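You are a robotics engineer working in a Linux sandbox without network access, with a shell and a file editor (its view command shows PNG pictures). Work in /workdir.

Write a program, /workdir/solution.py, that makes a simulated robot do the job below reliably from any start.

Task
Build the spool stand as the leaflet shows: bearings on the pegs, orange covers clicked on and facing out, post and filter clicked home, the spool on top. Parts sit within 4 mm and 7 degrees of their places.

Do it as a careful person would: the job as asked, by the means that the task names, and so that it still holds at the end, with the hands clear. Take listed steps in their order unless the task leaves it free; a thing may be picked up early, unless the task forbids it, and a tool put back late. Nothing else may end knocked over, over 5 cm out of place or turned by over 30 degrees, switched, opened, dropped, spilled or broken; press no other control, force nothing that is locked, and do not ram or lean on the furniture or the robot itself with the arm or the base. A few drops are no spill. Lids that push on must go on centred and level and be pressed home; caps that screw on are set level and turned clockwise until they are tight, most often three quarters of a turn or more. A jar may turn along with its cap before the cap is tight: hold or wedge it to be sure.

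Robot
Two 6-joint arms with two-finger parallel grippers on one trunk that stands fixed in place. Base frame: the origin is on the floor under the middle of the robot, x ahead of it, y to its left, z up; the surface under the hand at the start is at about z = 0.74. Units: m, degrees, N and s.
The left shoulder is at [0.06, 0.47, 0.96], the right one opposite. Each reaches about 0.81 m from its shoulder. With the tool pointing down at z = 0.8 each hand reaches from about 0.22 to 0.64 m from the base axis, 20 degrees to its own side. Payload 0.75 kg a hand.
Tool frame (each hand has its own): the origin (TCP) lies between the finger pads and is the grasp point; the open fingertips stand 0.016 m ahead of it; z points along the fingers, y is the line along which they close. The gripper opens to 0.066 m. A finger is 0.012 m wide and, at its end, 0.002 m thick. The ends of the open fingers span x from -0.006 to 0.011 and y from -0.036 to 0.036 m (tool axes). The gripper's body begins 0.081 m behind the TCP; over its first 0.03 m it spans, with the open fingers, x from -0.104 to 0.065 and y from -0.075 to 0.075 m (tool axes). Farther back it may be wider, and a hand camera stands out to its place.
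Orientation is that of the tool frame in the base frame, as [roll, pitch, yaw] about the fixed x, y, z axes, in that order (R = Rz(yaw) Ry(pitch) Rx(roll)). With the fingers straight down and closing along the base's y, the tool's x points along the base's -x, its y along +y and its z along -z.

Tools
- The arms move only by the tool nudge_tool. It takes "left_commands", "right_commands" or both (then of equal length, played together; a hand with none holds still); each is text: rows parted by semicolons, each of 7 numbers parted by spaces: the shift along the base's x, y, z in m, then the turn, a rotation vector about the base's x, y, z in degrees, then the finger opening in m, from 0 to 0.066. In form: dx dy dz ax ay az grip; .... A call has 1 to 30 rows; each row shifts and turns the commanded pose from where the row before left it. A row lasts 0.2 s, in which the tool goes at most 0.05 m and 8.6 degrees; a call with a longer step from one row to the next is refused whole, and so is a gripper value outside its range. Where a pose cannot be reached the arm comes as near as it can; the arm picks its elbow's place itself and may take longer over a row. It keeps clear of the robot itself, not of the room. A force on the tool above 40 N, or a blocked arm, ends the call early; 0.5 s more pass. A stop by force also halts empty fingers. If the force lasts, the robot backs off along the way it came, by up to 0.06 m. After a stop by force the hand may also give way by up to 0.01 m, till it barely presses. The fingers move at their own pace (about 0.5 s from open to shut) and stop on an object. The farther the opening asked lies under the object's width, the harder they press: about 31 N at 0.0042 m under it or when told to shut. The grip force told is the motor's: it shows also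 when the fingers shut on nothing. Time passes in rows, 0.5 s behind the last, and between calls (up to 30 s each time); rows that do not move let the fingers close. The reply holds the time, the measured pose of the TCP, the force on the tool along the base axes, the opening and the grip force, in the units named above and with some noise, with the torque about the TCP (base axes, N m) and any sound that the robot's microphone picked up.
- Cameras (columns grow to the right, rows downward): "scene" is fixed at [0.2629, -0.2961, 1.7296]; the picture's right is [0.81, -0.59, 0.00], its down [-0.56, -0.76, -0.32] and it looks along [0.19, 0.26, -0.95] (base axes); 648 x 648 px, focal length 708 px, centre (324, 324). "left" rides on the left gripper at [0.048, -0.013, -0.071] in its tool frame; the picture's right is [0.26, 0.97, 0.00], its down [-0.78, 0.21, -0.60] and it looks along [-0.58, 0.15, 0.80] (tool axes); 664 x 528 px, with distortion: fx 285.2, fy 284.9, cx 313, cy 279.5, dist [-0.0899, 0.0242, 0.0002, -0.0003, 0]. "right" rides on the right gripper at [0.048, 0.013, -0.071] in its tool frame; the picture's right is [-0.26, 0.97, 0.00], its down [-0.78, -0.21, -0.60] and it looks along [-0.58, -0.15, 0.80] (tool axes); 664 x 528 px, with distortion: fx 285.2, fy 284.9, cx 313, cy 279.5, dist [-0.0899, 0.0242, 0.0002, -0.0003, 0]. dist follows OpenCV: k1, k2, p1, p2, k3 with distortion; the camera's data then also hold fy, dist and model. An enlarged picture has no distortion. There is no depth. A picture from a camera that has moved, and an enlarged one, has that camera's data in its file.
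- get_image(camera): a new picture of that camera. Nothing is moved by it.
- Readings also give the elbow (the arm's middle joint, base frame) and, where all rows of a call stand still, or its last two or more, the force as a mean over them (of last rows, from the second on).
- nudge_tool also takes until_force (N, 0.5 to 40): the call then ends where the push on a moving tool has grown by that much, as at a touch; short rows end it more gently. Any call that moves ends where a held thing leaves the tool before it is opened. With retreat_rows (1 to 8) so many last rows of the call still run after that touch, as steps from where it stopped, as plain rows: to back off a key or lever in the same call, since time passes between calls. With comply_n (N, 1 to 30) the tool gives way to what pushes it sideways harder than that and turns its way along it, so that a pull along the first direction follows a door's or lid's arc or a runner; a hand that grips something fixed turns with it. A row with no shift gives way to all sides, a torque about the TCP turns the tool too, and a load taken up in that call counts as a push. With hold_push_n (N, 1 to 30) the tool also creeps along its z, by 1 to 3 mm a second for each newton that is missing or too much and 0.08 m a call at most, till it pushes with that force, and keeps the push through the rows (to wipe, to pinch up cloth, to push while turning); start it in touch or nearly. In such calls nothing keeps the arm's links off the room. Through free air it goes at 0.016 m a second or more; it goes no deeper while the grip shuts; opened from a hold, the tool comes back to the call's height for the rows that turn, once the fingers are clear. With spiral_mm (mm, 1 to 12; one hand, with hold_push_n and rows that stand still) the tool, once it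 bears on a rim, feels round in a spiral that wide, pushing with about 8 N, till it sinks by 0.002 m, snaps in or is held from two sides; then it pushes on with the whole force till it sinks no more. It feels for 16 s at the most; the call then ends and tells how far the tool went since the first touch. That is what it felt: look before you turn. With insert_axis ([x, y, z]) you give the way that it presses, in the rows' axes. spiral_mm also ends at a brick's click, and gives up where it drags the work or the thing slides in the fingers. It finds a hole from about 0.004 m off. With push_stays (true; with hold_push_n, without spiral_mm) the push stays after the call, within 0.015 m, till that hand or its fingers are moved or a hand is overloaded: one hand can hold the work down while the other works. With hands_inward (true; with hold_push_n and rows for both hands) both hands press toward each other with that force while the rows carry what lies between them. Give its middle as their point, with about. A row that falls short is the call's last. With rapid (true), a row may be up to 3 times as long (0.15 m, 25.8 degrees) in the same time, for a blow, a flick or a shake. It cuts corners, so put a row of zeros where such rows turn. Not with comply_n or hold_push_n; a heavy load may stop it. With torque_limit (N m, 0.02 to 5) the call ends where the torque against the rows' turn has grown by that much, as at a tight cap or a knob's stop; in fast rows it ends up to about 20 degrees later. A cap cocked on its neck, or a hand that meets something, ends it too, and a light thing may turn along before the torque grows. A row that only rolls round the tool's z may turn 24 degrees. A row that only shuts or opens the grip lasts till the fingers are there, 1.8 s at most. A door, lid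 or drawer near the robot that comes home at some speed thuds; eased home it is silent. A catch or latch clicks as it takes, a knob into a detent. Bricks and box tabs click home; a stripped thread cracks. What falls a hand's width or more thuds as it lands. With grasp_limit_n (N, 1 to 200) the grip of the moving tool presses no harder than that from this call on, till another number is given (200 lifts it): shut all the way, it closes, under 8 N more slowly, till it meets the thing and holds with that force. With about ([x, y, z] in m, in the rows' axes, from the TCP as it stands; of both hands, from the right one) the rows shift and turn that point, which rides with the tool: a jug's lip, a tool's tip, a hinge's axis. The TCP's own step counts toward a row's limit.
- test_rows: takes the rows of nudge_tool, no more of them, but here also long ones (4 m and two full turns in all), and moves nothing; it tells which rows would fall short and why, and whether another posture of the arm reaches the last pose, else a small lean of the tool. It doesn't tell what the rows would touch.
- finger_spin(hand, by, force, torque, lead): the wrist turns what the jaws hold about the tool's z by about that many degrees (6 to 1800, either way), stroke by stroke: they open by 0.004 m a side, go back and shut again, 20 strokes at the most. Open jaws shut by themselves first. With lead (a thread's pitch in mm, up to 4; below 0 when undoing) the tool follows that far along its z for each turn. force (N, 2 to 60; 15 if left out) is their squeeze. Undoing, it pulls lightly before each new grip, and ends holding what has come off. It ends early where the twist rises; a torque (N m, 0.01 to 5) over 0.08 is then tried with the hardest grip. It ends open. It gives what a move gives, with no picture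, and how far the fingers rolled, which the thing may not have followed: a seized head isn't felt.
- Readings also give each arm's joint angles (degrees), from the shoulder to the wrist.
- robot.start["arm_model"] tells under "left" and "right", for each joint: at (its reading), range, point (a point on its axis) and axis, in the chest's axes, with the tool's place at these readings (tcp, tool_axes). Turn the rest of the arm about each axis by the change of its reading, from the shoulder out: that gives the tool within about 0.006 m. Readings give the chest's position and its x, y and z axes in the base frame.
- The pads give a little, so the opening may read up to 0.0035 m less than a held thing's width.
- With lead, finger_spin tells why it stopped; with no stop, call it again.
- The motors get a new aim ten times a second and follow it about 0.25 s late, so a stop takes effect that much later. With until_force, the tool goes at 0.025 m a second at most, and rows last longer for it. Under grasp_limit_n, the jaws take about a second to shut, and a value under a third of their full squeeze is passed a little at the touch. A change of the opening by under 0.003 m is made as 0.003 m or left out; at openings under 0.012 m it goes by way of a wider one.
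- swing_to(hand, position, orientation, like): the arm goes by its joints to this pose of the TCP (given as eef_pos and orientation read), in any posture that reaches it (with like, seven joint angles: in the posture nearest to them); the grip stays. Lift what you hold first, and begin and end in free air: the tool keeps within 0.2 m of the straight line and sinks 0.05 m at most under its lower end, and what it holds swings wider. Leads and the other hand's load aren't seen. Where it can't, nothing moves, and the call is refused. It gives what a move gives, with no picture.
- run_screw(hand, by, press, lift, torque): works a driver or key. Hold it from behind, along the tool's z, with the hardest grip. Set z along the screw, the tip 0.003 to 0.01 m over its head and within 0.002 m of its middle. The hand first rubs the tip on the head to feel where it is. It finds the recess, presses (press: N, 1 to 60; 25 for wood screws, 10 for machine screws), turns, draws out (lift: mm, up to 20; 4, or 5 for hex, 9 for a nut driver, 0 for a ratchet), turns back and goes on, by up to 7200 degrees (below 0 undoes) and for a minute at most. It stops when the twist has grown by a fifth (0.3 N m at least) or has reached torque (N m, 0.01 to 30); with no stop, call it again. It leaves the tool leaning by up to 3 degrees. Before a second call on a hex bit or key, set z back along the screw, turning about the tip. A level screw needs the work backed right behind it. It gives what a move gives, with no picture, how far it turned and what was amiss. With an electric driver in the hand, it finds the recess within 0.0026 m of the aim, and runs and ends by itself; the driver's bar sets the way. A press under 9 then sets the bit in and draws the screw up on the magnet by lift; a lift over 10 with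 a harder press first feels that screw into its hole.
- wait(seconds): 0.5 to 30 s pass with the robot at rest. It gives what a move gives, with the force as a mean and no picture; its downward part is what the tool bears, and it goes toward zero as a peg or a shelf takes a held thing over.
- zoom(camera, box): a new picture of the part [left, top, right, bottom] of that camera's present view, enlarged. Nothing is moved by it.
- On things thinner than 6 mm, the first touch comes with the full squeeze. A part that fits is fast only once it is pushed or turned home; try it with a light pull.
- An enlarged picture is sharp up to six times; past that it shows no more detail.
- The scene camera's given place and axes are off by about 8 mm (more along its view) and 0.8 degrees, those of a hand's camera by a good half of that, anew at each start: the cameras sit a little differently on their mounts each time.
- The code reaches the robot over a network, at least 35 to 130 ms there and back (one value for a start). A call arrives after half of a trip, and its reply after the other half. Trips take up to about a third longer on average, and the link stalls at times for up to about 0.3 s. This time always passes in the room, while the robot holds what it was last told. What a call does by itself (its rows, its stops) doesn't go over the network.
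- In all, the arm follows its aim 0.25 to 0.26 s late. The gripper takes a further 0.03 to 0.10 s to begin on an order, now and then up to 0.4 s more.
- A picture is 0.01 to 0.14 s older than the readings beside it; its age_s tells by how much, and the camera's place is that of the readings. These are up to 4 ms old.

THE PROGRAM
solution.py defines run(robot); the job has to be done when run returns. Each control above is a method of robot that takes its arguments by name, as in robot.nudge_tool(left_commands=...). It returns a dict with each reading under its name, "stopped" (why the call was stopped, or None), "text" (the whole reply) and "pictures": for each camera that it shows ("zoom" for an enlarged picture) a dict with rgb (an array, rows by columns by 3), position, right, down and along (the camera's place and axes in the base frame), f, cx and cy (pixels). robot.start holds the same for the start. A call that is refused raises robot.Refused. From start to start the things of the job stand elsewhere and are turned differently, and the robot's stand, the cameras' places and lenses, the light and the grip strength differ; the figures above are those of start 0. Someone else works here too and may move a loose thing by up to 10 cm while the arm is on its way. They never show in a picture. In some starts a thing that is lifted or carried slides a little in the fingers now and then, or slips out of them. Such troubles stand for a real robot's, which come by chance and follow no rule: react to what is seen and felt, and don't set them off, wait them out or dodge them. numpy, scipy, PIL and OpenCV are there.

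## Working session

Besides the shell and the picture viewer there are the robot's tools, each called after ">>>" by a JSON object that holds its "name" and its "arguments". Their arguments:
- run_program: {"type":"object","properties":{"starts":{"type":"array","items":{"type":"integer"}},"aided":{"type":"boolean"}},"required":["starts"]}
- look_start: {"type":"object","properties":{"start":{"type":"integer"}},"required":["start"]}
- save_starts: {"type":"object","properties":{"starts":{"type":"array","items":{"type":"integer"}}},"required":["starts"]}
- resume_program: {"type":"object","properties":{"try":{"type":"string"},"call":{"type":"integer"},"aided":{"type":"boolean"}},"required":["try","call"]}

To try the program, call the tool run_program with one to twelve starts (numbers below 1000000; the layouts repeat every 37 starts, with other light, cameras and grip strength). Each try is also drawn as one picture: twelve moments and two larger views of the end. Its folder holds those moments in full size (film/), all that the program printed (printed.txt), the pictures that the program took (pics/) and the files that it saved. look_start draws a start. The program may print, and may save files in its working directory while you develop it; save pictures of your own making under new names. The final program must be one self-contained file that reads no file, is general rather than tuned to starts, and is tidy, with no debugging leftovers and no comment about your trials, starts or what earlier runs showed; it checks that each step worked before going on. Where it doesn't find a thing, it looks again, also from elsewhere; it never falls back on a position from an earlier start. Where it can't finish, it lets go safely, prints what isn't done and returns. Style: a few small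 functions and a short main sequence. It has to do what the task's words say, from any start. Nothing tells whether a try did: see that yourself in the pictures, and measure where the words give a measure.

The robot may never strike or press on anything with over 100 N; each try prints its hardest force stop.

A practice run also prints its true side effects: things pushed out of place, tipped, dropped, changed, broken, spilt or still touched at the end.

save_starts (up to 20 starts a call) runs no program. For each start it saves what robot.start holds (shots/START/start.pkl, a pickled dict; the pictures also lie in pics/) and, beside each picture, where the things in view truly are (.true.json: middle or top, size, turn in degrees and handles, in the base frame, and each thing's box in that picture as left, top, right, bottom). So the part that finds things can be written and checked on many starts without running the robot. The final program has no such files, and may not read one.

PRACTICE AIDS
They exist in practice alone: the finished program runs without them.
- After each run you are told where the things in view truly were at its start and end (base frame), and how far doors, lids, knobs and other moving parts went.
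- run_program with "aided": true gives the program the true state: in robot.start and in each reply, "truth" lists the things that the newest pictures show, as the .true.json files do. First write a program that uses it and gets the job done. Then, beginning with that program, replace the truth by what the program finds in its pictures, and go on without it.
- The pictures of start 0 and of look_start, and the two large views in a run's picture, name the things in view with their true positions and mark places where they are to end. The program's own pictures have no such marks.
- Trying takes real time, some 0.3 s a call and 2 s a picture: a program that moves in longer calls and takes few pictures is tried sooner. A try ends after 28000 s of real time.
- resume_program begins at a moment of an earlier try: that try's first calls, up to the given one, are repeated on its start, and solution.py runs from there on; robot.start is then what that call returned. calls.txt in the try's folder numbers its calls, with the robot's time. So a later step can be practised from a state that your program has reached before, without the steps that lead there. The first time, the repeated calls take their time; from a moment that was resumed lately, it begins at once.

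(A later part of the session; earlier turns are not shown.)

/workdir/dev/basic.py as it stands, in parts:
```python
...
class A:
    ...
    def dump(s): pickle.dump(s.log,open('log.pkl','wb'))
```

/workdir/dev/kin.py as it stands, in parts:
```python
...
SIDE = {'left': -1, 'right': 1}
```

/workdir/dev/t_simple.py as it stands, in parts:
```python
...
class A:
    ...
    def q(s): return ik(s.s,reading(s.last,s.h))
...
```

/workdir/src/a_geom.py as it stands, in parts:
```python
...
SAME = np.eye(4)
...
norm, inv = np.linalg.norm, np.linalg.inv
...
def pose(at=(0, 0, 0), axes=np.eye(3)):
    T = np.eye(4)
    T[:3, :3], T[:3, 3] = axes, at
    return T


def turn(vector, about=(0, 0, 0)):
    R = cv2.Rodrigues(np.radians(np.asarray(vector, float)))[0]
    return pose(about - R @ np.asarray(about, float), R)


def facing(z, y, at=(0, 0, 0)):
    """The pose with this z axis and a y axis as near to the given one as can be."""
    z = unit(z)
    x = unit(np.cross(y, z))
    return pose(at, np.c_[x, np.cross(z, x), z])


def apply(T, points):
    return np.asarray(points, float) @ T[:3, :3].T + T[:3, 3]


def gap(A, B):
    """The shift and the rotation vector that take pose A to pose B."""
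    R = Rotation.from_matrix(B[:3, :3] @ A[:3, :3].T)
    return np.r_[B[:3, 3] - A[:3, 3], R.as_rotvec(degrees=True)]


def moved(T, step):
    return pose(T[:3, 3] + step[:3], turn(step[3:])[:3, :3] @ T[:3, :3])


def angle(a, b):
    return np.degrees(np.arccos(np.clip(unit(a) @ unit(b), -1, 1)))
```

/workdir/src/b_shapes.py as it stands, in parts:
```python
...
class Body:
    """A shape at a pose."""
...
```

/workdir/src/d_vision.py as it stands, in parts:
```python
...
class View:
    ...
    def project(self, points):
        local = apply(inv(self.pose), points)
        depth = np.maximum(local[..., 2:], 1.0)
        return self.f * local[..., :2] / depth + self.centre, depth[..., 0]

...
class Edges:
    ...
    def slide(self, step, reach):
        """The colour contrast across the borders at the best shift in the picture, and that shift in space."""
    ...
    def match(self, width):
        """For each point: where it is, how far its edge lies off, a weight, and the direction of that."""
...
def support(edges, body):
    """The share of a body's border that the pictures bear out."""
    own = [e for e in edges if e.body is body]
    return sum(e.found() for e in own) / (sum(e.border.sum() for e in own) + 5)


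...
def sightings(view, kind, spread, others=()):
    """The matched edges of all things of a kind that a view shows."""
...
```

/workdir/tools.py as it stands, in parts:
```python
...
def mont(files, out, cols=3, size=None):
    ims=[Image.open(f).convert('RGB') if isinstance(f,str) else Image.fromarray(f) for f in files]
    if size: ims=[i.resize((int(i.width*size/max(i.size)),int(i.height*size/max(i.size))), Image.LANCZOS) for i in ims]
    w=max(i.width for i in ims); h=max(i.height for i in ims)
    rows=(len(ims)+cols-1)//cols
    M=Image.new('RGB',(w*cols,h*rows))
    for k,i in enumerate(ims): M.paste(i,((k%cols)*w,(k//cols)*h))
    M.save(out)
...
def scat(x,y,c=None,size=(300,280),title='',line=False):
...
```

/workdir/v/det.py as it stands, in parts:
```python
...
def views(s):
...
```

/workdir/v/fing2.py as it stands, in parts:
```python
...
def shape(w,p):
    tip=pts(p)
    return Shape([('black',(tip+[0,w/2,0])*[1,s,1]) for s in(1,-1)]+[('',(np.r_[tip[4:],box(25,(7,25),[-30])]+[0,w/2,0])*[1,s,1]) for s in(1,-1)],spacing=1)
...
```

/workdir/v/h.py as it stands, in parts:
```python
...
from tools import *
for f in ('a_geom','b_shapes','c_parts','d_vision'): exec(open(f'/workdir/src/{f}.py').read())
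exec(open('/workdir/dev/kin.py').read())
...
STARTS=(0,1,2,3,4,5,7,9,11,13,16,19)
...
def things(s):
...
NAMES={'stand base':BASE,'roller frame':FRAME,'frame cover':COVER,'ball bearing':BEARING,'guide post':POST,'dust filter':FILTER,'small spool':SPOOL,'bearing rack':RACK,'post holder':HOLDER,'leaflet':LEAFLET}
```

```bash
cd /workdir && cat tools.py; ls runs; ls runs/011_start2; cat start0/pics/000_scene.json; cat shots/2/pics/*scene*.true.json | head -80
```

```text
import numpy as np, cv2, sys
from PIL import Image
def mont(files, out, cols=3, size=None):
    ims=[Image.open(f).convert('RGB') if isinstance(f,str) else Image.fromarray(f) for f in files]
    if size: ims=[i.resize((int(i.width*size/max(i.size)),int(i.height*size/max(i.size))), Image.LANCZOS) for i in ims]
    w=max(i.width for i in ims); h=max(i.height for i in ims)
    rows=(len(ims)+cols-1)//cols
    M=Image.new('RGB',(w*cols,h*rows))
    for k,i in enumerate(ims): M.paste(i,((k%cols)*w,(k//cols)*h))
    M.save(out)
def rectify(p,O,ex,ey,xr,yr,s=4,grid=10,gamma=1):
    xs=np.arange(xr[0],xr[1],1/s); ys=np.arange(yr[1],yr[0],-1/s)
    X=np.array(O)+xs[None,:,None]*1e-3*np.array(ex)+ys[:,None,None]*1e-3*np.array(ey)
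    d=X-p['position']; z=d@p['along']
    im=cv2.remap(p['rgb'],np.float32(p['cx']+p['f']*(d@p['right'])/z-.5),np.float32(p['cy']+p['f']*(d@p['down'])/z-.5),cv2.INTER_CUBIC)
    im=np.ascontiguousarray(((im/255.)**gamma*255).astype(np.uint8)); ov=im.copy()
    for x in range(int(np.ceil(xr[0]/grid))*grid,int(xr[1]),grid):
        u=int((x-xr[0])*s); cv2.line(ov,(u,0),(u,im.shape[0]),(255,0,0) if x==0 else (0,0,255),1); cv2.putText(im,str(x),(u+1,10),0,.35,(255,255,0)); cv2.putText(ov,str(x),(u+1,10),0,.35,(255,255,0))
    for y in range(int(np.ceil(yr[0]/grid))*grid,int(yr[1]),grid):
        v=int((yr[1]-y)*s); cv2.line(ov,(0,v),(im.shape[1],v),(255,0,0) if y==0 else (0,0,255),1); cv2.putText(im,str(y),(0,v-1),0,.35,(255,255,0)); cv2.putText(ov,str(y),(0,v-1),0,.35,(255,255,0))
    return cv2.addWeighted(im,.7,ov,.3,0)
def scat(x,y,c=None,size=(300,280),title='',line=False):
    im=np.full((size[1],size[0],3),255,np.uint8); x=np.asarray(x,float); y=np.asarray(y,float)
    x0,x1,y0,y1=x.min(),x.max()+1e-9,y.min(),y.max()+1e-9
    P=lambda a,b:(int(35+(a-x0)/(x1-x0)*(size[0]-45)),int(size[1]-20-(b-y0)/(y1-y0)*(size[1]-35)))
    for lo,hi,k in((x0,x1,0),(y0,y1,1)):
        st=10**np.floor(np.log10((hi-lo)/2.5)); st*=1 if (hi-lo)/st<8 else 2 if (hi-lo)/st<16 else 5
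        for t in np.arange(np.ceil(lo/st)*st,hi,st):
            a,b=(P(t,y0),P(t,y1)) if k==0 else (P(x0,t),P(x1,t))
            cv2.line(im,a,b,(150,150,150) if abs(t)<1e-9 else (225,225,225)); cv2.putText(im,'%g'%round(t,4),(a[0]-8,a[1]+14) if k==0 else (0,a[1]+4),0,.35,(0,0,0))
    for i,(a,b) in enumerate(zip(x,y)):
        cv2.circle(im,P(a,b),2,{'r':(255,0,0),'g':(0,160,0),'b':(0,0,255),'k':(0,0,0)}[c[i] if c else 'b'],-1)
        if line and i: cv2.line(im,P(x[i-1],y[i-1]),P(a,b),(150,150,255))
    cv2.putText(im,title,(40,10),0,.4,(0,0,0)); return im
if __name__=='__main__':
    mont(sys.argv[4:], sys.argv[1], int(sys.argv[2]), int(sys.argv[3]) or None)
002_start0
003_start0
004_start0
004_start11
004_start18
005_start0
006_start11
007_start11
008_start11
009_start11
010_start11
010_start3
011_start0
011_start1
011_start11
011_start13
011_start16
011_start19
011_start2
011_start3
011_start4
011_start5
011_start7
011_start9
calls.txt
film
film.png
log.txt
pics
printed.txt
rec.pkl
solution.py
{"position": [0.2629, -0.2961, 1.7296], "right": [0.8068, -0.5909, 0.0], "down": [-0.5592, -0.7636, -0.3228], "along": [0.1907, 0.2604, -0.9465], "f": 707.5, "cx": 324.0, "cy": 324.0, "age_s": 0.074}{"time_s": 0.0, "things": [{"name": "stand base", "centre": [0.514, -0.238, 0.756], "size": [0.14, 0.195, 0.033], "yaw": 97.0, "tilt": 0, "foot_top_z": [0.74, 0.773], "box": [257, 260, 395, 372]}, {"name": "roller frame", "centre": [0.574, -0.04, 0.75], "size": [0.108, 0.048, 0.021], "yaw": 105.0, "tilt": 0, "foot_top_z": [0.74, 0.76], "box": [185, 341, 229, 378]}, {"name": "ball bearing", "centre": [0.419, 0.12, 0.755], "size": [0.022, 0.022, 0.007], "yaw": -86.0, "tilt": 0, "foot_top_z": [0.752, 0.759], "box": [158, 459, 174, 474]}, {"name": "ball bearing", "centre": [0.423, 0.069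, 0.755], "size": [0.022, 0.022, 0.007], "yaw": -86.0, "tilt": 0, "foot_top_z": [0.752, 0.759], "box": [188, 438, 203, 453]}, {"name": "roller frame", "centre": [0.461, 0.246, 0.75], "size": [0.108, 0.048, 0.021], "yaw": -86.0, "tilt": 0, "foot_top_z": [0.74, 0.76], "box": [35, 474, 105, 522]}, {"name": "ball bearing", "centre": [0.427, 0.017, 0.755], "size": [0.022, 0.022, 0.007], "yaw": -86.0, "tilt": 0, "foot_top_z": [0.752, 0.759], "box": [216, 418, 231, 433]}, {"name": "ball bearing", "centre": [0.431, -0.035, 0.755], "size": [0.022, 0.022, 0.007], "yaw": -86.0, "tilt": 0, "foot_top_z": [0.752, 0.759], "box": [244, 399, 259, 413]}, {"name": "small spool", "centre": [0.575, -0.397, 0.817], "size": [0.14, 0.14, 0.045], "yaw": -18.0, "tilt": 90, "foot_top_z": [0.747, 0.887], "box": [347, 179, 403, 266]}, {"name": "frame cover", "centre": [0.338, -0.242, 0.744], "size": [0.108, 0.028, 0.009], "yaw": -30.0, "tilt": 0, "foot_top_z": [0.74, 0.749], "box": [381, 352, 410, 411]}, {"name": "frame cover", "centre": [0.325, 0.073, 0.744], "size": [0.108, 0.028, 0.009], "yaw": -92.0, "tilt": 0, "foot_top_z": [0.74, 0.749], "box": [197, 474, 266, 524]}, {"name": "guide post", "centre": [0.34, -0.359, 0.78], "size": [0.022, 0.016, 0.068], "yaw": -127.0, "tilt": 0, "foot_top_z": [0.745, 0.814], "box": [443, 314, 461, 342]}, {"name": "dust filter", "centre": [0.394, -0.517, 0.751], "size": [0.022, 0.024, 0.034], "yaw": 115.0, "tilt": 90, "foot_top_z": [0.74, 0.762], "box": [485, 265, 505, 288]}, {"name": "post holder", "centre": [0.34, -0.359, 0.749], "size": [0.05, 0.05, 0.019], "yaw": -127.0, "tilt": 0, "foot_top_z": [0.74, 0.759], "box": [432, 332, 467, 358]}, {"name": "spool chock", "centre": [0.575, -0.397, 0.75], "size": [0.072, 0.11, 0.02], "yaw": -108.0, "tilt": 0, "foot_top_z":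 [0.74, 0.76], "box": [342, 231, 403, 280]}, {"name": "bearing rack", "centre": [0.425, 0.043, 0.748], "size": [0.196, 0.036, 0.017], "yaw": -86.0, "tilt": 0, "foot_top_z": [0.74, 0.757], "box": [149, 396, 269, 488]}]}
```

View /workdir/start0/pics/000_scene.png

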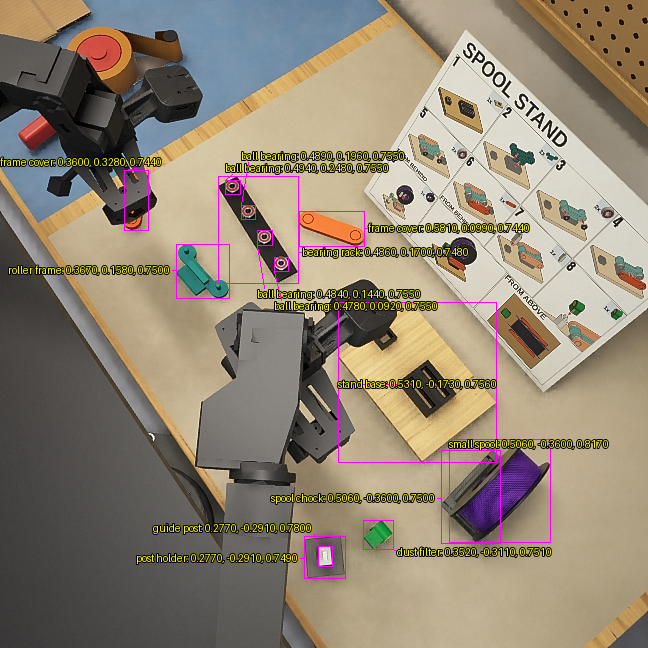

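View /workdir/v/leaf.png

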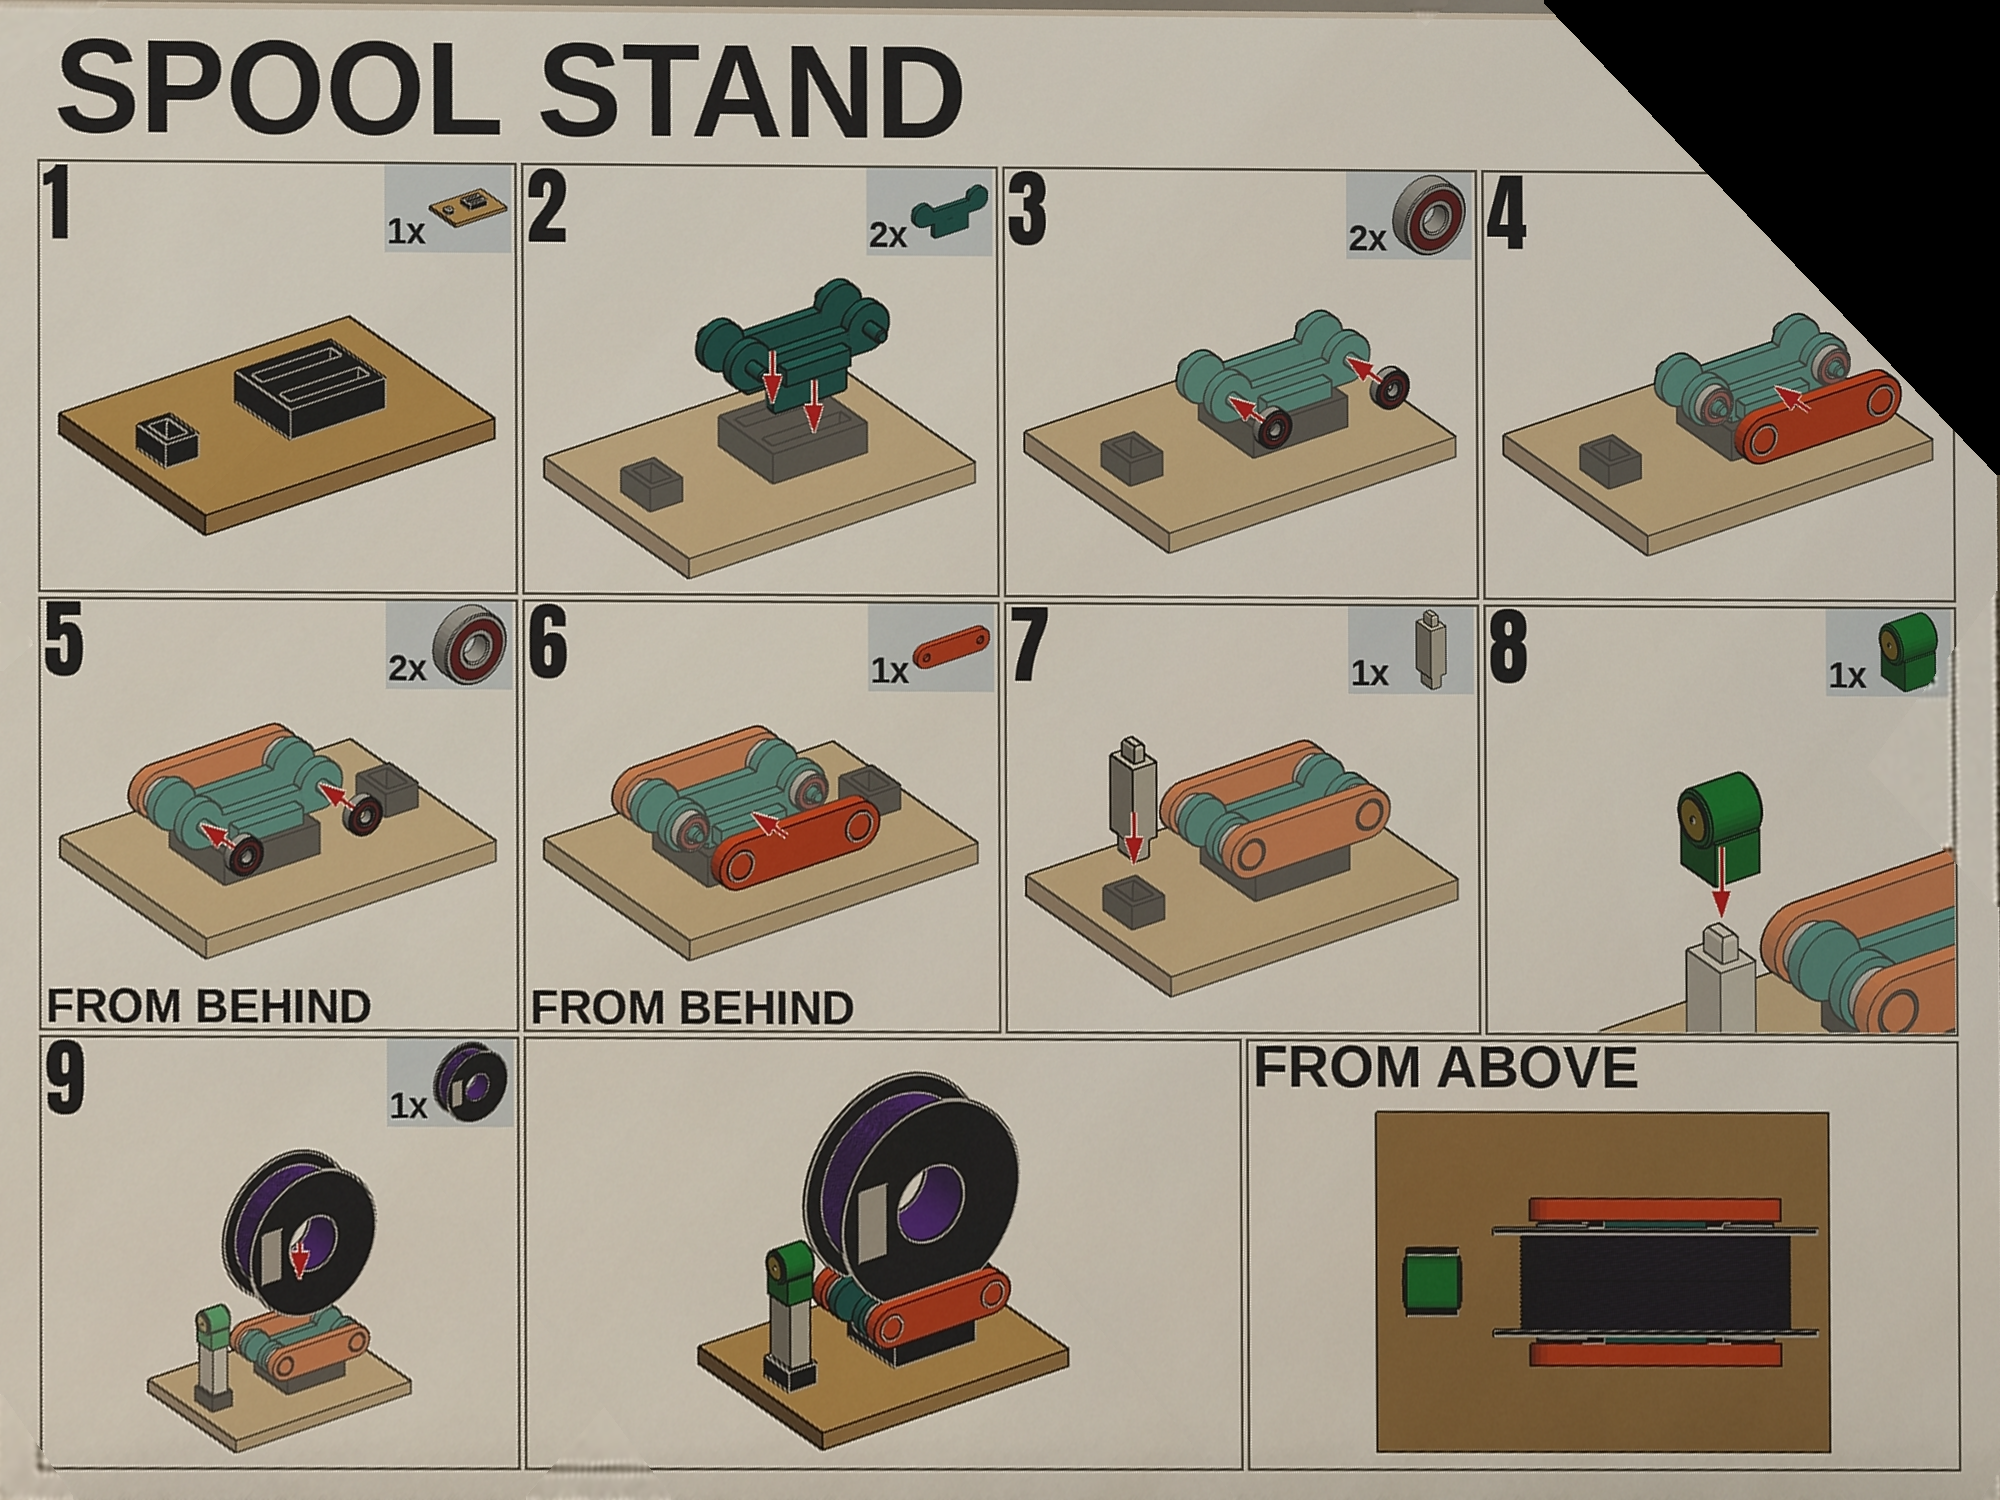

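```bash
cd /workdir && nproc && cat > src/e_kin.py <<'EOF'


# -------------------------------------------------------------- kinematics

LIMITS = np.array([[-175, 175], [-100, 68], [4, 176], [-170, 170], [8, 118], [-170, 170]], float)
UPPER_ARM, ELBOW_BEND, FOREARM, HAND = 305.94, 11.31, 300.0, 199.8
TOOL = pose(HAND * X, np.c_[-Z, Y, X])


def shoulder(side):
    """The side is 1 for the right arm and -1 for the left."""
    return np.array([59.7, -470.0 * side, 960.2])


def links(side, q):
    """The poses of an arm's six links and of its tool."""
    steps = [pose(shoulder(side)) @ turn(side * q[0] * Z), turn(q[1] * Y), pose([60, 0, 300]) @ turn((q[2] - 90) * Y),
             turn(side * q[3] * X), pose(FOREARM * X) @ turn(q[4] * Y), turn(side * q[5] * X), TOOL]
    return list(itertools.accumulate(steps, np.matmul))


def forward(side, q):
    return links(side, q)[-1]


def backward(side, T):
    """The joint angles for a tool pose, with the elbow up; stretched out if it is too far."""
    wrist = T[:3, 3] - HAND * T[:3, 2] - shoulder(side)
    d, a, b = norm(wrist), UPPER_ARM, FOREARM
    heading = np.degrees(np.arctan2(wrist[1], wrist[0]))
    rise, near, bend = np.degrees(np.arccos(np.clip(
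        [wrist[2] / d, (a * a + d * d - b * b) / (2 * a * d), (a * a + b * b - d * d) / (2 * a * b)], -1, 1)))
    R = (turn(heading * Z) @ turn((rise - near - bend + 90) * Y))[:3, :3].T @ T[:3, :3] @ TOOL[:3, :3].T
    wrist = [side * np.arctan2(R[1, 0], -R[2, 0]), np.arccos(np.clip(R[0, 0], -1, 1)), side * np.arctan2(R[0, 1], R[0, 2])]
    return np.r_[side * heading, rise - near - ELBOW_BEND, 180 + ELBOW_BEND - bend, np.degrees(wrist)]
EOF
cat > v/det2.py <<'EOF'
from det import *
import multiprocessing as mp
def one(s):
    T=things(s); V=views(s); o=[]
    for kind in (BASE,RACK,FRAME,COVER,BEARING,FILTER,SPOOL,HOLDER,LEAFLET):
        t0=time.time()
        for i,v in enumerate(V):
            for e in sightings(v,kind,[20,20,20,5,5,10]):
                d=min([norm(e.body.middle-1e3*np.array(t['centre'])) for t in T if NAMES.get(t['name']) is kind]+[999])
                c=e.slide(max(1.5,kind.radius/30),.01)[0]
                o.append((s,kind.name,i,e.contrast,c,support([e],e.body),e.count/e.whole,d,e.body.middle))
        o.append((s,kind.name,-1,time.time()-t0))
    return o
if __name__=='__main__':
    cv2.setNumThreads(1)
    with mp.Pool(4) as p: R=sum(p.map(one,STARTS),[])
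    pickle.dump(R,open('v/det2.pkl','wb'))
    ims=[]
    for kind in (BASE,RACK,FRAME,COVER,BEARING,FILTER,SPOOL,HOLDER,LEAFLET):
        r=[a for a in R if a[1]==kind.name and a[2]>=0]
        print(kind.name,len(r),np.mean([a[3] for a in R if a[1]==kind.name and a[2]<0]))
        ims.append(scat([a[5] for a in r],[a[4] for a in r],[('g' if a[6]>.6 else 'b') if a[7]<45 else ('r' if a[6]>.6 else 'k') for a in r],(420,330),kind.name+' support vs contrast'))
    mont(ims,'v/a.png',3)
EOF
export OMP_NUM_THREADS=1 OPENBLAS_NUM_THREADS=1; time python3 v/det2.py
```

```text
2
base 274 15.366942425568899
rack 214 3.5608414014180503
frame 92 3.7189626495043435
cover 111 2.9574459989865622
bearing 195 2.2514942288398743
filter 28 0.7252585689226786
spool 55 2.087231755256653
holder 224 5.799955626328786
leaflet 158 2.4996471007665
real	2m2.045s
user	3m57.760s
sys	0m3.448s
```

View /workdir/v/a.png

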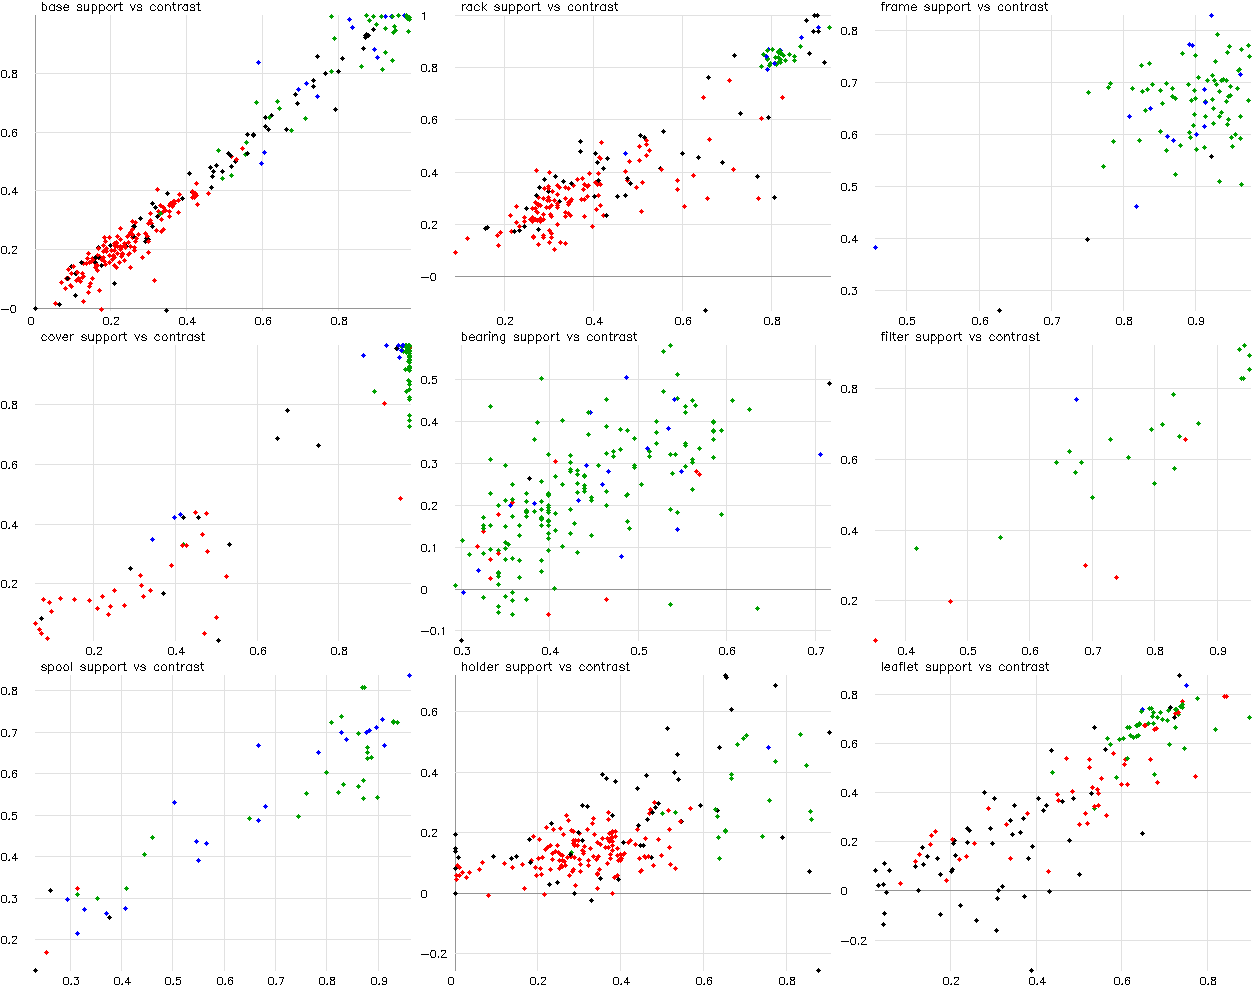

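```bash
cd /workdir && cat > v/cal4.py <<'EOF'
from det import *
import multiprocessing as mp
def landmarks(views):
    seen=[]
    for kind in (BASE,RACK,FRAME,COVER,SPOOL):
        good=[(support([e],e.body),e) for v in views for e in sightings(v,kind,[20,20,20,5,5,10]) if e.count>.6*e.whole]
        things=[]
        for share,e in sorted(good,key=lambda t:-t[0]):
            if share<.75: break
            alike=[(norm(gap(t.pose,e.body.pose@twin)*[1,1,0,0,0,1.5]),t,twin) for t in things for twin in kind.twins]
            far,thing,twin=min(alike,key=lambda t:t[0],default=(1e3,None,SAME))
            if far>60:
                if len(things)>=(2 if kind in(FRAME,COVER) else 1): continue
                thing,twin=Body(kind,e.body.pose),SAME; things.append(thing)
            seen.append((e,thing,twin))
    return seen
def dump(s):
    V=views(s); seen=landmarks(V); out=[]; ids={}
    for e,t,twin in seen:
        world,off,w,d=e.match(.3); k=w>.4
        px=e.view.project(world)[0]+(off*e.view.f/e.view.project(world)[1])[:,None]*e.normal
        out.append(dict(view=V.index(e.view),thing=ids.setdefault(t,len(ids)),kind=t.shape.name,pose=t.pose,P=apply(inv(twin),e.points[k]),px=px[k],n=e.normal[k],w=w[k]))
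    return s,[(v.h,v.q,v.mount,v.f,v.centre) for v in V],out
if __name__=='__main__':
    cv2.setNumThreads(1)
    with mp.Pool(2) as p: pickle.dump(p.map(dump,STARTS),open('v/cal4.pkl','wb'))
EOF
sed -i "s#('a_geom','b_shapes','c_parts','d_vision'): #('a_geom','b_shapes','c_parts','d_vision','e_kin'): #" v/h.py
export OMP_NUM_THREADS=1 OPENBLAS_NUM_THREADS=1; time python3 v/cal4.py
cat > v/cal5.py <<'EOF'
from h import *
KINDS={k.name:k for k in NAMES.values()}
def solve(V,S,sv=(1,1,1,.2,.2,.2),so=(1.5,1.5,1,3,2,3),px=1.0):
    n=max(a['thing'] for a in S)+1; T0=[None]*n
    for a in S:
        k=KINDS[a['kind']]; R=a['pose'][:3,:3]@k.rests[0][:3,:3].T
        ax=R[:,1] if k is SPOOL else R[:,0]
        yaw=np.degrees(np.arctan2(ax[1],ax[0]))-(90 if k is SPOOL else 0)
        T0[a['thing']]=(k,np.r_[a['pose'][:2,3],yaw])
    def un(x):
        dq=x[:12].reshape(2,6); dv=x[12:12+6*len(V)].reshape(-1,6); p=x[12+6*len(V):].reshape(-1,3)
        C=[moved(forward(SIDE[h],q+dq[int(h=='right')])@M,d) for (h,q,M,f,c),d in zip(V,dv)]
        B=[pose([a[0],a[1],0])@turn(a[2]*Z)@k.rests[0] for (k,_),a in zip(T0,p)]
        return dq,dv,C,B
    def res(x):
        dq,dv,C,B=un(x); r=[(dq/so).ravel(),(dv/sv).ravel()]
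        for a in S:
            L=apply(inv(C[a['view']])@B[a['thing']],a['P']); _,_,_,f,c=V[a['view']]
            r.append(((f*L[:,:2]/L[:,2:]+c-a['px'])*a['n']).sum(1)*a['w']/px*(10/len(L))**.5)
        return np.concatenate(r)
    x=np.r_[np.zeros(12+6*len(V)),np.concatenate([t[1] for t in T0])]
    o=least_squares(res,x,loss='soft_l1',x_scale='jac',max_nfev=30)
    cov=inv(o.jac.T@o.jac)
    return (*un(o.x),T0,np.sqrt(np.diag(cov)[:12]),o)
if __name__=='__main__':
  for s,V,S in pickle.load(open('v/cal4.pkl','rb')):
    t0=time.time(); dq,dv,C,B,T0,sd,o=solve(V,S,px=.3); T=things(s); E=[]
    for (k,_),b in zip(T0,B):
        m=apply(b,k.middle); E.append(min([m-1e3*np.array(t['centre']) for t in T if NAMES.get(t['name']) is k]+[np.full(3,99.)],key=norm)[:2])
    print(s,len(S),'%.1fs'%(time.time()-t0),dq.ravel().round(1),'dv',dv.std(0).round(1)); print('    sd',sd.round(1),' '.join('%s(%.1f,%.1f)'%(k.name[0],*e) for (k,_),e in zip(T0,E)))
EOF
python3 v/cal5.py
```

```text
0 19 3.2s [ 1.9 -0.   0.  -4.   0.4 -4.  -0.6 -0.1 -0.1 -0.1  3.  -0.7] dv [0.6 0.7 0.4 0.1 0.1 0.2]
    sd [0.3 0.4 0.5 0.2 0.3 0.4 0.2 0.4 0.5 0.2 0.3 0.3] b(-5.1,-5.3) r(-0.2,-2.9) f(-2.6,-1.8) f(-4.3,-3.4) c(-1.3,-0.9) c(0.6,-4.6) s(-7.8,-7.1)
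1 17 3.2s [ 0.4 -0.1  0.  -1.  -2.3 -2.9  0.  -0.   0.  -1.2 -1.4 -2. ] dv [0.1 0.2 0.2 0.1 0.  0.1]
    sd [0.2 0.4 0.5 0.2 0.3 0.4 0.2 0.4 0.5 0.2 0.3 0.3] b(6.0,-2.1) r(8.6,-0.2) f(6.0,-1.4) f(6.9,0.2) c(5.9,-0.7) c(6.6,-1.2)
2 21 2.8s [-0.2 -0.2  0.2 -1.4  0.6 -1.2  0.  -0.4  0.3  1.  -1.5 -2. ] dv [0.3 0.3 0.4 0.1 0.  0.1]
    sd [0.3 0.5 0.6 0.2 0.4 0.5 0.3 0.3 0.4 0.2 0.3 0.3] b(3.8,3.6) r(2.7,2.9) f(1.0,5.4) f(4.3,4.9) c(1.0,3.3) c(4.4,2.5) s(6.3,3.4)
3 18 3.0s [-2.3 -0.3 -0.3  5.8  0.1  0.1  0.  -0.6  0.5 -2.2 -0.1  1.5] dv [0.4 0.3 0.2 0.1 0.1 0.1]
    sd [0.3 0.5 0.7 0.3 0.4 0.4 0.3 0.4 0.5 0.2 0.3 0.3] b(2.7,-5.8) r(5.7,-4.8) f(4.1,-7.5) f(6.3,-3.7) c(5.3,-1.7) c(7.6,-4.6) s(-0.2,-8.3)
4 13 2.8s [-0.8 -0.1  0.4 -0.2  3.8 -1.9 -0.1 -1.   1.   2.6 -1.1 -2.6] dv [0.3 0.3 0.1 0.1 0.1 0. ]
    sd [0.4 0.4 0.6 0.3 0.4 0.4 0.3 0.7 1.  0.2 0.4 0.6] b(-1.9,5.2) r(-6.4,4.8) f(-5.8,8.4) f(-9.3,7.6) c(-3.4,0.5) c(-9.2,2.8)
5 17 3.4s [ 1.   0.2 -0.3 -3.3  0.9 -2.4  0.6 -0.2 -0.1 -1.5  0.1 -3.9] dv [0.3 0.2 0.5 0.1 0.1 0.1]
    sd [0.4 0.4 0.5 0.2 0.4 0.4 0.3 0.5 0.7 0.3 0.4 0.5] b(0.0,-1.2) r(1.4,0.5) f(0.8,1.5) f(-0.5,0.7) c(-0.9,1.1) c(-0.6,0.8) s(0.1,-1.1)
7 17 3.6s [-0.3 -0.5 -0.6  2.2 -0.8  3.1 -0.6 -0.5 -0.  -0.6  1.9 -1.5] dv [0.4 0.4 1.  0.1 0.1 0.1]
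    sd [0.5 0.6 0.9 0.4 0.6 0.7 0.3 0.4 0.5 0.2 0.3 0.4] b(-0.4,-4.9) r(6.1,-4.8) f(5.9,-1.9) f(3.0,-3.3) c(2.1,-8.1) c(1.8,-1.6) s(-3.1,-7.4)
9 17 3.2s [-0.9 -0.2 -0.2  2.9 -2.7 -2.8 -1.4 -0.6  0.4 -0.2  0.2  2.8] dv [0.9 0.4 0.2 0.2 0.2 0.1]
    sd [0.4 0.4 0.6 0.2 0.4 0.4 0.3 0.6 0.8 0.2 0.4 0.6] b(8.0,-10.0) r(12.7,-9.0) f(18.1,-10.2) f(10.4,-5.4) c(6.4,-4.7) c(15.3,-4.4) s(5.3,-13.2)
11 17 2.9s [-0.7  0.2 -0.9  1.  -0.2  1.1 -2.5 -0.5  0.2  4.3  0.1  2.1] dv [0.5 0.3 0.4 0.1 0.1 0.1]
    sd [0.3 0.5 0.6 0.2 0.4 0.4 0.3 0.4 0.6 0.2 0.4 0.4] b(5.6,-2.0) r(11.1,-1.0) f(11.6,-1.5) f(12.6,0.8) c(8.3,1.1) c(8.9,-0.5) s(4.9,-3.9)
13 18 1.9s [-0.2  0.5 -1.1  0.6 -0.7 -1.2 -0.2  0.4 -0.8 -1.5  0.3  0.3] dv [0.3 0.2 0.3 0.1 0.1 0.1]
    sd [0.3 0.4 0.5 0.2 0.3 0.4 0.3 0.4 0.5 0.2 0.4 0.4] b(5.5,-3.9) r(11.2,-3.1) f(9.7,-1.5) f(8.4,-4.9) c(8.9,-2.0) c(7.6,-3.0) s(3.5,-4.7)
16 21 3.2s [-0.  -0.1 -0.5  0.   0.3  3.3 -1.7 -0.5  0.1  3.3  1.3 -0.9] dv [0.3 0.2 0.2 0.1 0.1 0.1]
    sd [0.3 0.4 0.7 0.3 0.4 0.4 0.3 0.3 0.4 0.2 0.2 0.3] b(-0.9,-2.6) r(3.2,-3.0) f(5.2,-0.5) f(0.9,-2.0) c(0.9,0.0) c(-0.0,0.0) s(-3.1,-4.9)
19 12 1.9s [-0.9  0.3 -0.6 -0.5  1.1 -2.6  0.  -0.1 -0.1  0.6 -2.5  1.8] dv [0.2 0.1 0.2 0.1 0.1 0.1]
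    sd [0.4 0.6 0.8 0.3 0.4 0.5 0.3 0.5 0.6 0.2 0.4 0.5] b(9.2,3.2) r(10.1,5.2) f(7.0,4.4) f(4.8,2.6) c(7.6,2.4) c(6.5,2.9) s(10.1,1.5)
real	1m21.603s
user	2m37.210s
sys	0m1.657s
```

```bash
cd /workdir && cat > v/cal6.py <<'EOF'
from cal5 import *
import cal5
def solve2(V,S,T,sv=(1,1,1,.2,.2,.2),so=(1.5,1.5,1,3,2,3),px=.3):
    dq,dv,C,B,T0,sd,o=solve(V,S,px=px)
    tr=[min([1e3*np.array(t['centre']) for t in T if NAMES.get(t['name']) is k],key=lambda c:norm(c-apply(b,k.middle))) for (k,_),b in zip(T0,B)]
    def un(x):
        dq=x[:12].reshape(2,6); dv=x[12:12+6*len(V)].reshape(-1,6); p=x[12+6*len(V):].reshape(-1,3)
        C=[moved(forward(SIDE[h],q+dq[int(h=='right')])@M,d) for (h,q,M,f,c),d in zip(V,dv)]
        B=[pose([a[0],a[1],0])@turn(a[2]*Z)@k.rests[0] for (k,_),a in zip(T0,p)]
        return dq,dv,C,B
    def res(x):
        dq,dv,C,B=un(x); r=[(dq/so).ravel(),(dv/sv).ravel()]+[(apply(b,k.middle)-c)[:2]/.4 for (k,_),b,c in zip(T0,B,tr)]
        for a in S:
            L=apply(inv(C[a['view']])@B[a['thing']],a['P']); _,_,_,f,c=V[a['view']]
            r.append(((f*L[:,:2]/L[:,2:]+c-a['px'])*a['n']).sum(1)*a['w']/px*(10/len(L))**.5)
        return np.concatenate(r)
    o=least_squares(res,o.x,x_scale='jac',max_nfev=30)
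    return un(o.x)
D=[];Q=[]
for s,V,S in pickle.load(open('v/cal4.pkl','rb')):
    dq,dv,C,B=solve2(V,S,things(s)); print(s,dq.ravel().round(1),'dv',np.sqrt((dv**2).mean(0)).round(2)); D.append(dv); Q.append(dq)
print(np.mean(Q,0),np.std(Q,0)); print(np.mean(D,0)); print(np.std(D,0))
for s in (0,1,9,13):
    st=pickle.load(open(f'shots/{s}/start.pkl','rb')); print(st['chest position'],st['chest axes'])
EOF
export OMP_NUM_THREADS=1 OPENBLAS_NUM_THREADS=1; python3 v/cal6.py
```

```text
0 [ 1.4  0.2  0.  -3.8  0.3 -4.1 -0.6  1.  -1.3 -0.2  2.8 -1.4] dv [0.68 0.88 0.76 0.13 0.08 0.11]
1 [ 0.8 -0.8  0.9 -0.8 -2.3 -2.3  0.7 -0.5  0.6 -1.2 -1.4 -1.6] dv [0.4  0.37 0.54 0.08 0.06 0.03]
2 [ 0.1 -0.2  0.3 -1.3  0.4 -1.5 -0.  -1.1  1.   1.1 -1.3 -1.7] dv [0.47 0.28 0.71 0.15 0.06 0.08]
3 [-2.3 -1.   0.5  6.   0.2  0.4  0.8 -0.  -0.1 -2.2  0.2  1.7] dv [0.43 0.54 0.36 0.06 0.15 0.08]
4 [-0.9  1.2 -1.1 -0.3  3.4 -2.9 -0.6 -0.7  0.7  2.4 -0.9 -2. ] dv [0.41 0.98 0.13 0.22 0.06 0.07]
5 [ 0.9  0.3 -0.3 -3.2  0.8 -2.4  0.8 -0.1 -0.1 -1.7  0.  -3.7] dv [0.23 0.3  0.44 0.09 0.06 0.07]
7 [-0.4 -1.1  0.6  2.6 -1.2  3.6  0.1 -0.2 -0.2 -0.7  1.7 -1.7] dv [0.93 0.9  1.42 0.11 0.05 0.08]
9 [-0.7 -2.   2.2  3.  -2.8 -1.6 -0.2 -0.3  0.4 -0.1  0.1  2.9] dv [0.78 0.76 0.86 0.07 0.19 0.09]
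11 [-0.2 -0.8  0.4  1.3 -0.2  1.9 -1.8 -0.5  0.3  4.3  0.3  2.1] dv [0.43 0.69 0.58 0.1  0.08 0.09]
13 [-0.1 -0.6  0.3  0.8 -0.7 -0.7  0.5  0.3 -0.6 -1.4  0.4  0.5] dv [0.47 0.66 0.56 0.08 0.1  0.04]
16 [-0.  -0.4  0.2  0.2  0.1  3.8 -1.6 -0.3  0.   3.4  1.1 -1.4] dv [0.43 0.46 0.36 0.1  0.06 0.06]
19 [-0.3  0.1 -0.3 -0.2  1.2 -2.5  0.5 -1.   1.   0.5 -2.2  2.6] dv [0.39 0.34 0.58 0.06 0.06 0.04]
[[-0.14 -0.42  0.33  0.36 -0.08 -0.68]
 [-0.12 -0.29  0.16  0.35  0.07 -0.3 ]] [[0.91 0.78 0.76 2.58 1.55 2.46]
 [0.85 0.55 0.64 1.98 1.33 2.07]]
[[-0.15 -0.14 -0.44  0.02  0.06 -0.04]
 [-0.22  0.13 -0.11  0.03 -0.04  0.04]
 [ 0.06  0.13  0.08 -0.01 -0.05  0.03]
 [-0.14  0.27  0.36 -0.03 -0.06  0.01]
 [-0.05 -0.08 -0.16 -0.01  0.01  0.03]
 [-0.11 -0.28  0.01  0.01 -0.02  0.01]
 [ 0.13  0.21  0.03  0.    0.01 -0.02]
 [ 0.05 -0.03  0.11  0.01 -0.02 -0.03]]
[[0.47 0.65 0.51 0.13 0.07 0.05]
 [0.55 0.4  0.53 0.07 0.1  0.07]
 [0.47 0.86 0.51 0.15 0.06 0.08]
 [0.47 0.71 0.53 0.09 0.14 0.08]
 [0.65 0.51 0.71 0.15 0.06 0.07]
 [0.65 0.57 1.1  0.1  0.07 0.08]
 [0.49 0.6  0.55 0.09 0.08 0.06]
 [0.38 0.54 0.49 0.08 0.07 0.05]]
[-0.0001, 0.0, 0.96] [[1.0, 0.0004, 0.0], [-0.0004, 1.0, 0.0], [0.0, 0.0, 1.0]]
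[0.0, 0.0001, 0.9599] [[1.0, 0.0, 0.0], [0.0, 1.0, 0.0], [0.0, 0.0, 1.0]]
[-0.0001, 0.0001, 0.9599] [[1.0, 0.0004, 0.0], [-0.0004, 1.0, 0.0], [0.0, 0.0, 1.0]]
[-0.0002, 0.0002, 0.9602] [[1.0, 0.0, 0.0], [0.0, 1.0, 0.0], [0.0, 0.0, 1.0]]
```

```bash
cd /workdir && cat > v/doe.py <<'EOF'
from h import *
MOUNT={-1:facing([-.58,.15,.8],[-.78,.21,-.6],[48,-13,-71]),1:facing([-.58,-.15,.8],[-.78,-.21,-.6],[48,13,-71])}
def jac(s,T,M=SAME):
    q=backward(s,T); return np.array([gap(forward(s,q)@M,forward(s,q+.01*e)@M)/.01 for e in np.eye(6)]).T
def tool(s,x,y,z,pitch,yaw=0,roll=0): return pose([x,-s*y,z])@turn(s*yaw*Z)@turn([0,-pitch,0])@turn([s*roll,0,0])@facing(-Z,Y)
def ev(P,verbose=True):
    H=np.diag(np.r_[np.tile([1,.8,.8,2.5,1.5,2.5],2),1e3,1e3,1e3]**-2.); W=np.diag(np.array([.9,.9,.9,.15,.15,.15])**-2.)
    for k,s in enumerate((-1,1)):
        for p in P[k]:
            T=tool(s,*p); J=np.zeros((6,15)); J[:,6*k:6*k+6]=jac(s,T,MOUNT[s]); c=(T@MOUNT[s])[:3,3]
            J[0,12]=J[1,13]=1; J[:3,14]=np.radians(np.cross(Z,c-[400,0,0])); J[5,14]=1; H+=J.T@W@J
            q=backward(s,T)
            if verbose and (not((q>LIMITS[:,0])&(q<LIMITS[:,1])).all() or norm(gap(T,forward(s,q)))>.1): print('bad',s,p,q)
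    C=inv(H); out=[]
    TL,TR=facing([0,-1,-1],X,[400,0,900]),facing([0,1,-1],X,[400,0,900])
    J=np.c_[jac(-1,TL),-jac(1,TR),np.zeros((6,3))]; out.append(np.sqrt(np.diag(J@C@J.T)))
    for T in (tool(1,500,200,790,0),tool(1,300,400,760,0,90),tool(1,550,50,760,30,30)):
        J=np.c_[np.zeros((6,6)),jac(1,T),np.zeros((6,3))]; J[0,12]=J[1,13]=1; J[:3,14]=np.radians(np.cross(Z,T[:3,3]-[400,0,0])); J[5,14]=1
        out.append(np.sqrt(np.diag(J@C@J.T)))
    if verbose: print(np.array(out),np.sqrt(np.diag(C))[6:])
    return out
A=[(330,130,1020,3),(400,130,1020,30),(400,400,1020,30),(330,400,1020,3)]
ev([A,A])
A=[(330,130,1020,3),(450,100,960,35),(400,330,1100,25),(300,330,960,3,-50),(330,60,960,10,60)]
ev([A,A])
A=[(330,130,1020,3),(480,100,960,35),(400,330,1100,25),(280,330,960,3,-50),(380,0,950,10,60,30),(450,250,1100,10)]
ev([A,A])
EOF
python3 v/doe.py
```

```text
[[1.4  0.77 1.1  0.11 0.21 0.17]
 [0.53 0.71 0.87 0.09 0.07 0.08]
 [0.62 0.44 0.45 0.04 0.08 0.09]
 [0.71 0.88 0.97 0.08 0.08 0.08]] [0.13 0.2  0.24 0.09 0.11 0.18 0.93 0.87 0.11]
[[1.09 0.7  0.88 0.11 0.2  0.15]
 [0.44 0.72 0.72 0.07 0.07 0.07]
 [0.68 0.45 0.38 0.04 0.07 0.08]
 [0.55 0.88 0.81 0.07 0.07 0.07]] [0.13 0.2  0.26 0.08 0.11 0.17 0.95 0.96 0.12]
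[[0.84 0.61 0.69 0.09 0.15 0.13]
 [0.4  0.49 0.55 0.06 0.06 0.07]
 [0.62 0.36 0.29 0.03 0.06 0.08]
 [0.48 0.59 0.63 0.07 0.06 0.06]] [0.09 0.15 0.21 0.06 0.1  0.12 0.68 0.71 0.08]
```

```bash
cd /workdir && cat > v/cal7.py <<'EOF'
from cal5 import *
import multiprocessing as mp
DATA=pickle.load(open('v/cal4.pkl','rb'))
def f(kw):
    out=[];DV=[]
    for s,V,S in DATA:
        dq,dv,C,B,T0,sd,o=solve(V,S,**kw); T=things(s); P=[];Q=[]
        for (k,_),b in zip(T0,B):
            m=apply(b,k.middle); P.append(m[:2]); Q.append(min([1e3*np.array(t['centre']) for t in T if NAMES.get(t['name']) is k],key=lambda c:norm(c-m))[:2])
        P=np.array(P)@[1,1j];Q=np.array(Q)@[1,1j]; a=((Q-Q.mean())*(P-P.mean()).conj()).sum()/(abs(P-P.mean())**2).sum()
        out.append([abs(P-Q).mean(),(abs(a)-1)*1e3,np.angle(a,deg=True),abs((P-P.mean())*a-(Q-Q.mean())).mean()]); DV.append(dv)
    out=np.array(out); return kw,np.sqrt((out**2).mean(0)),out[:,1].round(0),np.sqrt((np.vstack(DV)**2).mean(0))
with mp.Pool(2) as p:
    for r in p.map(f,[dict(px=.3),dict(px=.1),dict(px=.1,sv=(.4,.4,.4,.1,.1,.1)),dict(px=.05,sv=(.5,.5,.5,.2,.2,.2))]): print(*r)
EOF
export OMP_NUM_THREADS=1 OPENBLAS_NUM_THREADS=1; time python3 v/cal7.py
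```

```text
{'px': 0.3} [7.67 7.57 0.67 0.77] [ -8.  -4.  -4.  -9.  -6.  -5. -10. -12.  -9.  -6.  -7.  -6.] [0.43 0.35 0.41 0.1  0.08 0.08]
{'px': 0.1} [7.56 8.38 0.55 0.93] [ -7.  -4.  -3. -14.  -7.  -5. -10. -12. -10.  -8.  -7.  -6.] [1.86 2.42 3.12 0.44 0.38 0.32]
{'px': 0.1, 'sv': (0.4, 0.4, 0.4, 0.1, 0.1, 0.1)} [7.32 7.58 0.62 0.8 ] [ -5.  -4.  -4.  -9.  -6.  -5. -10. -12.  -9.  -7.  -7.  -6.] [1.4  1.61 1.65 0.53 0.37 0.27]
{'px': 0.05, 'sv': (0.5, 0.5, 0.5, 0.2, 0.2, 0.2)} [8.18 8.72 0.7  1.24] [ -7.  -7.  -3. -11.  -6.  -5. -13. -17.  -9.  -7.  -7.   4.] [2.89 3.02 4.16 0.96 0.76 0.62]
real	1m21.709s
user	2m36.643s
sys	0m0.806s
```

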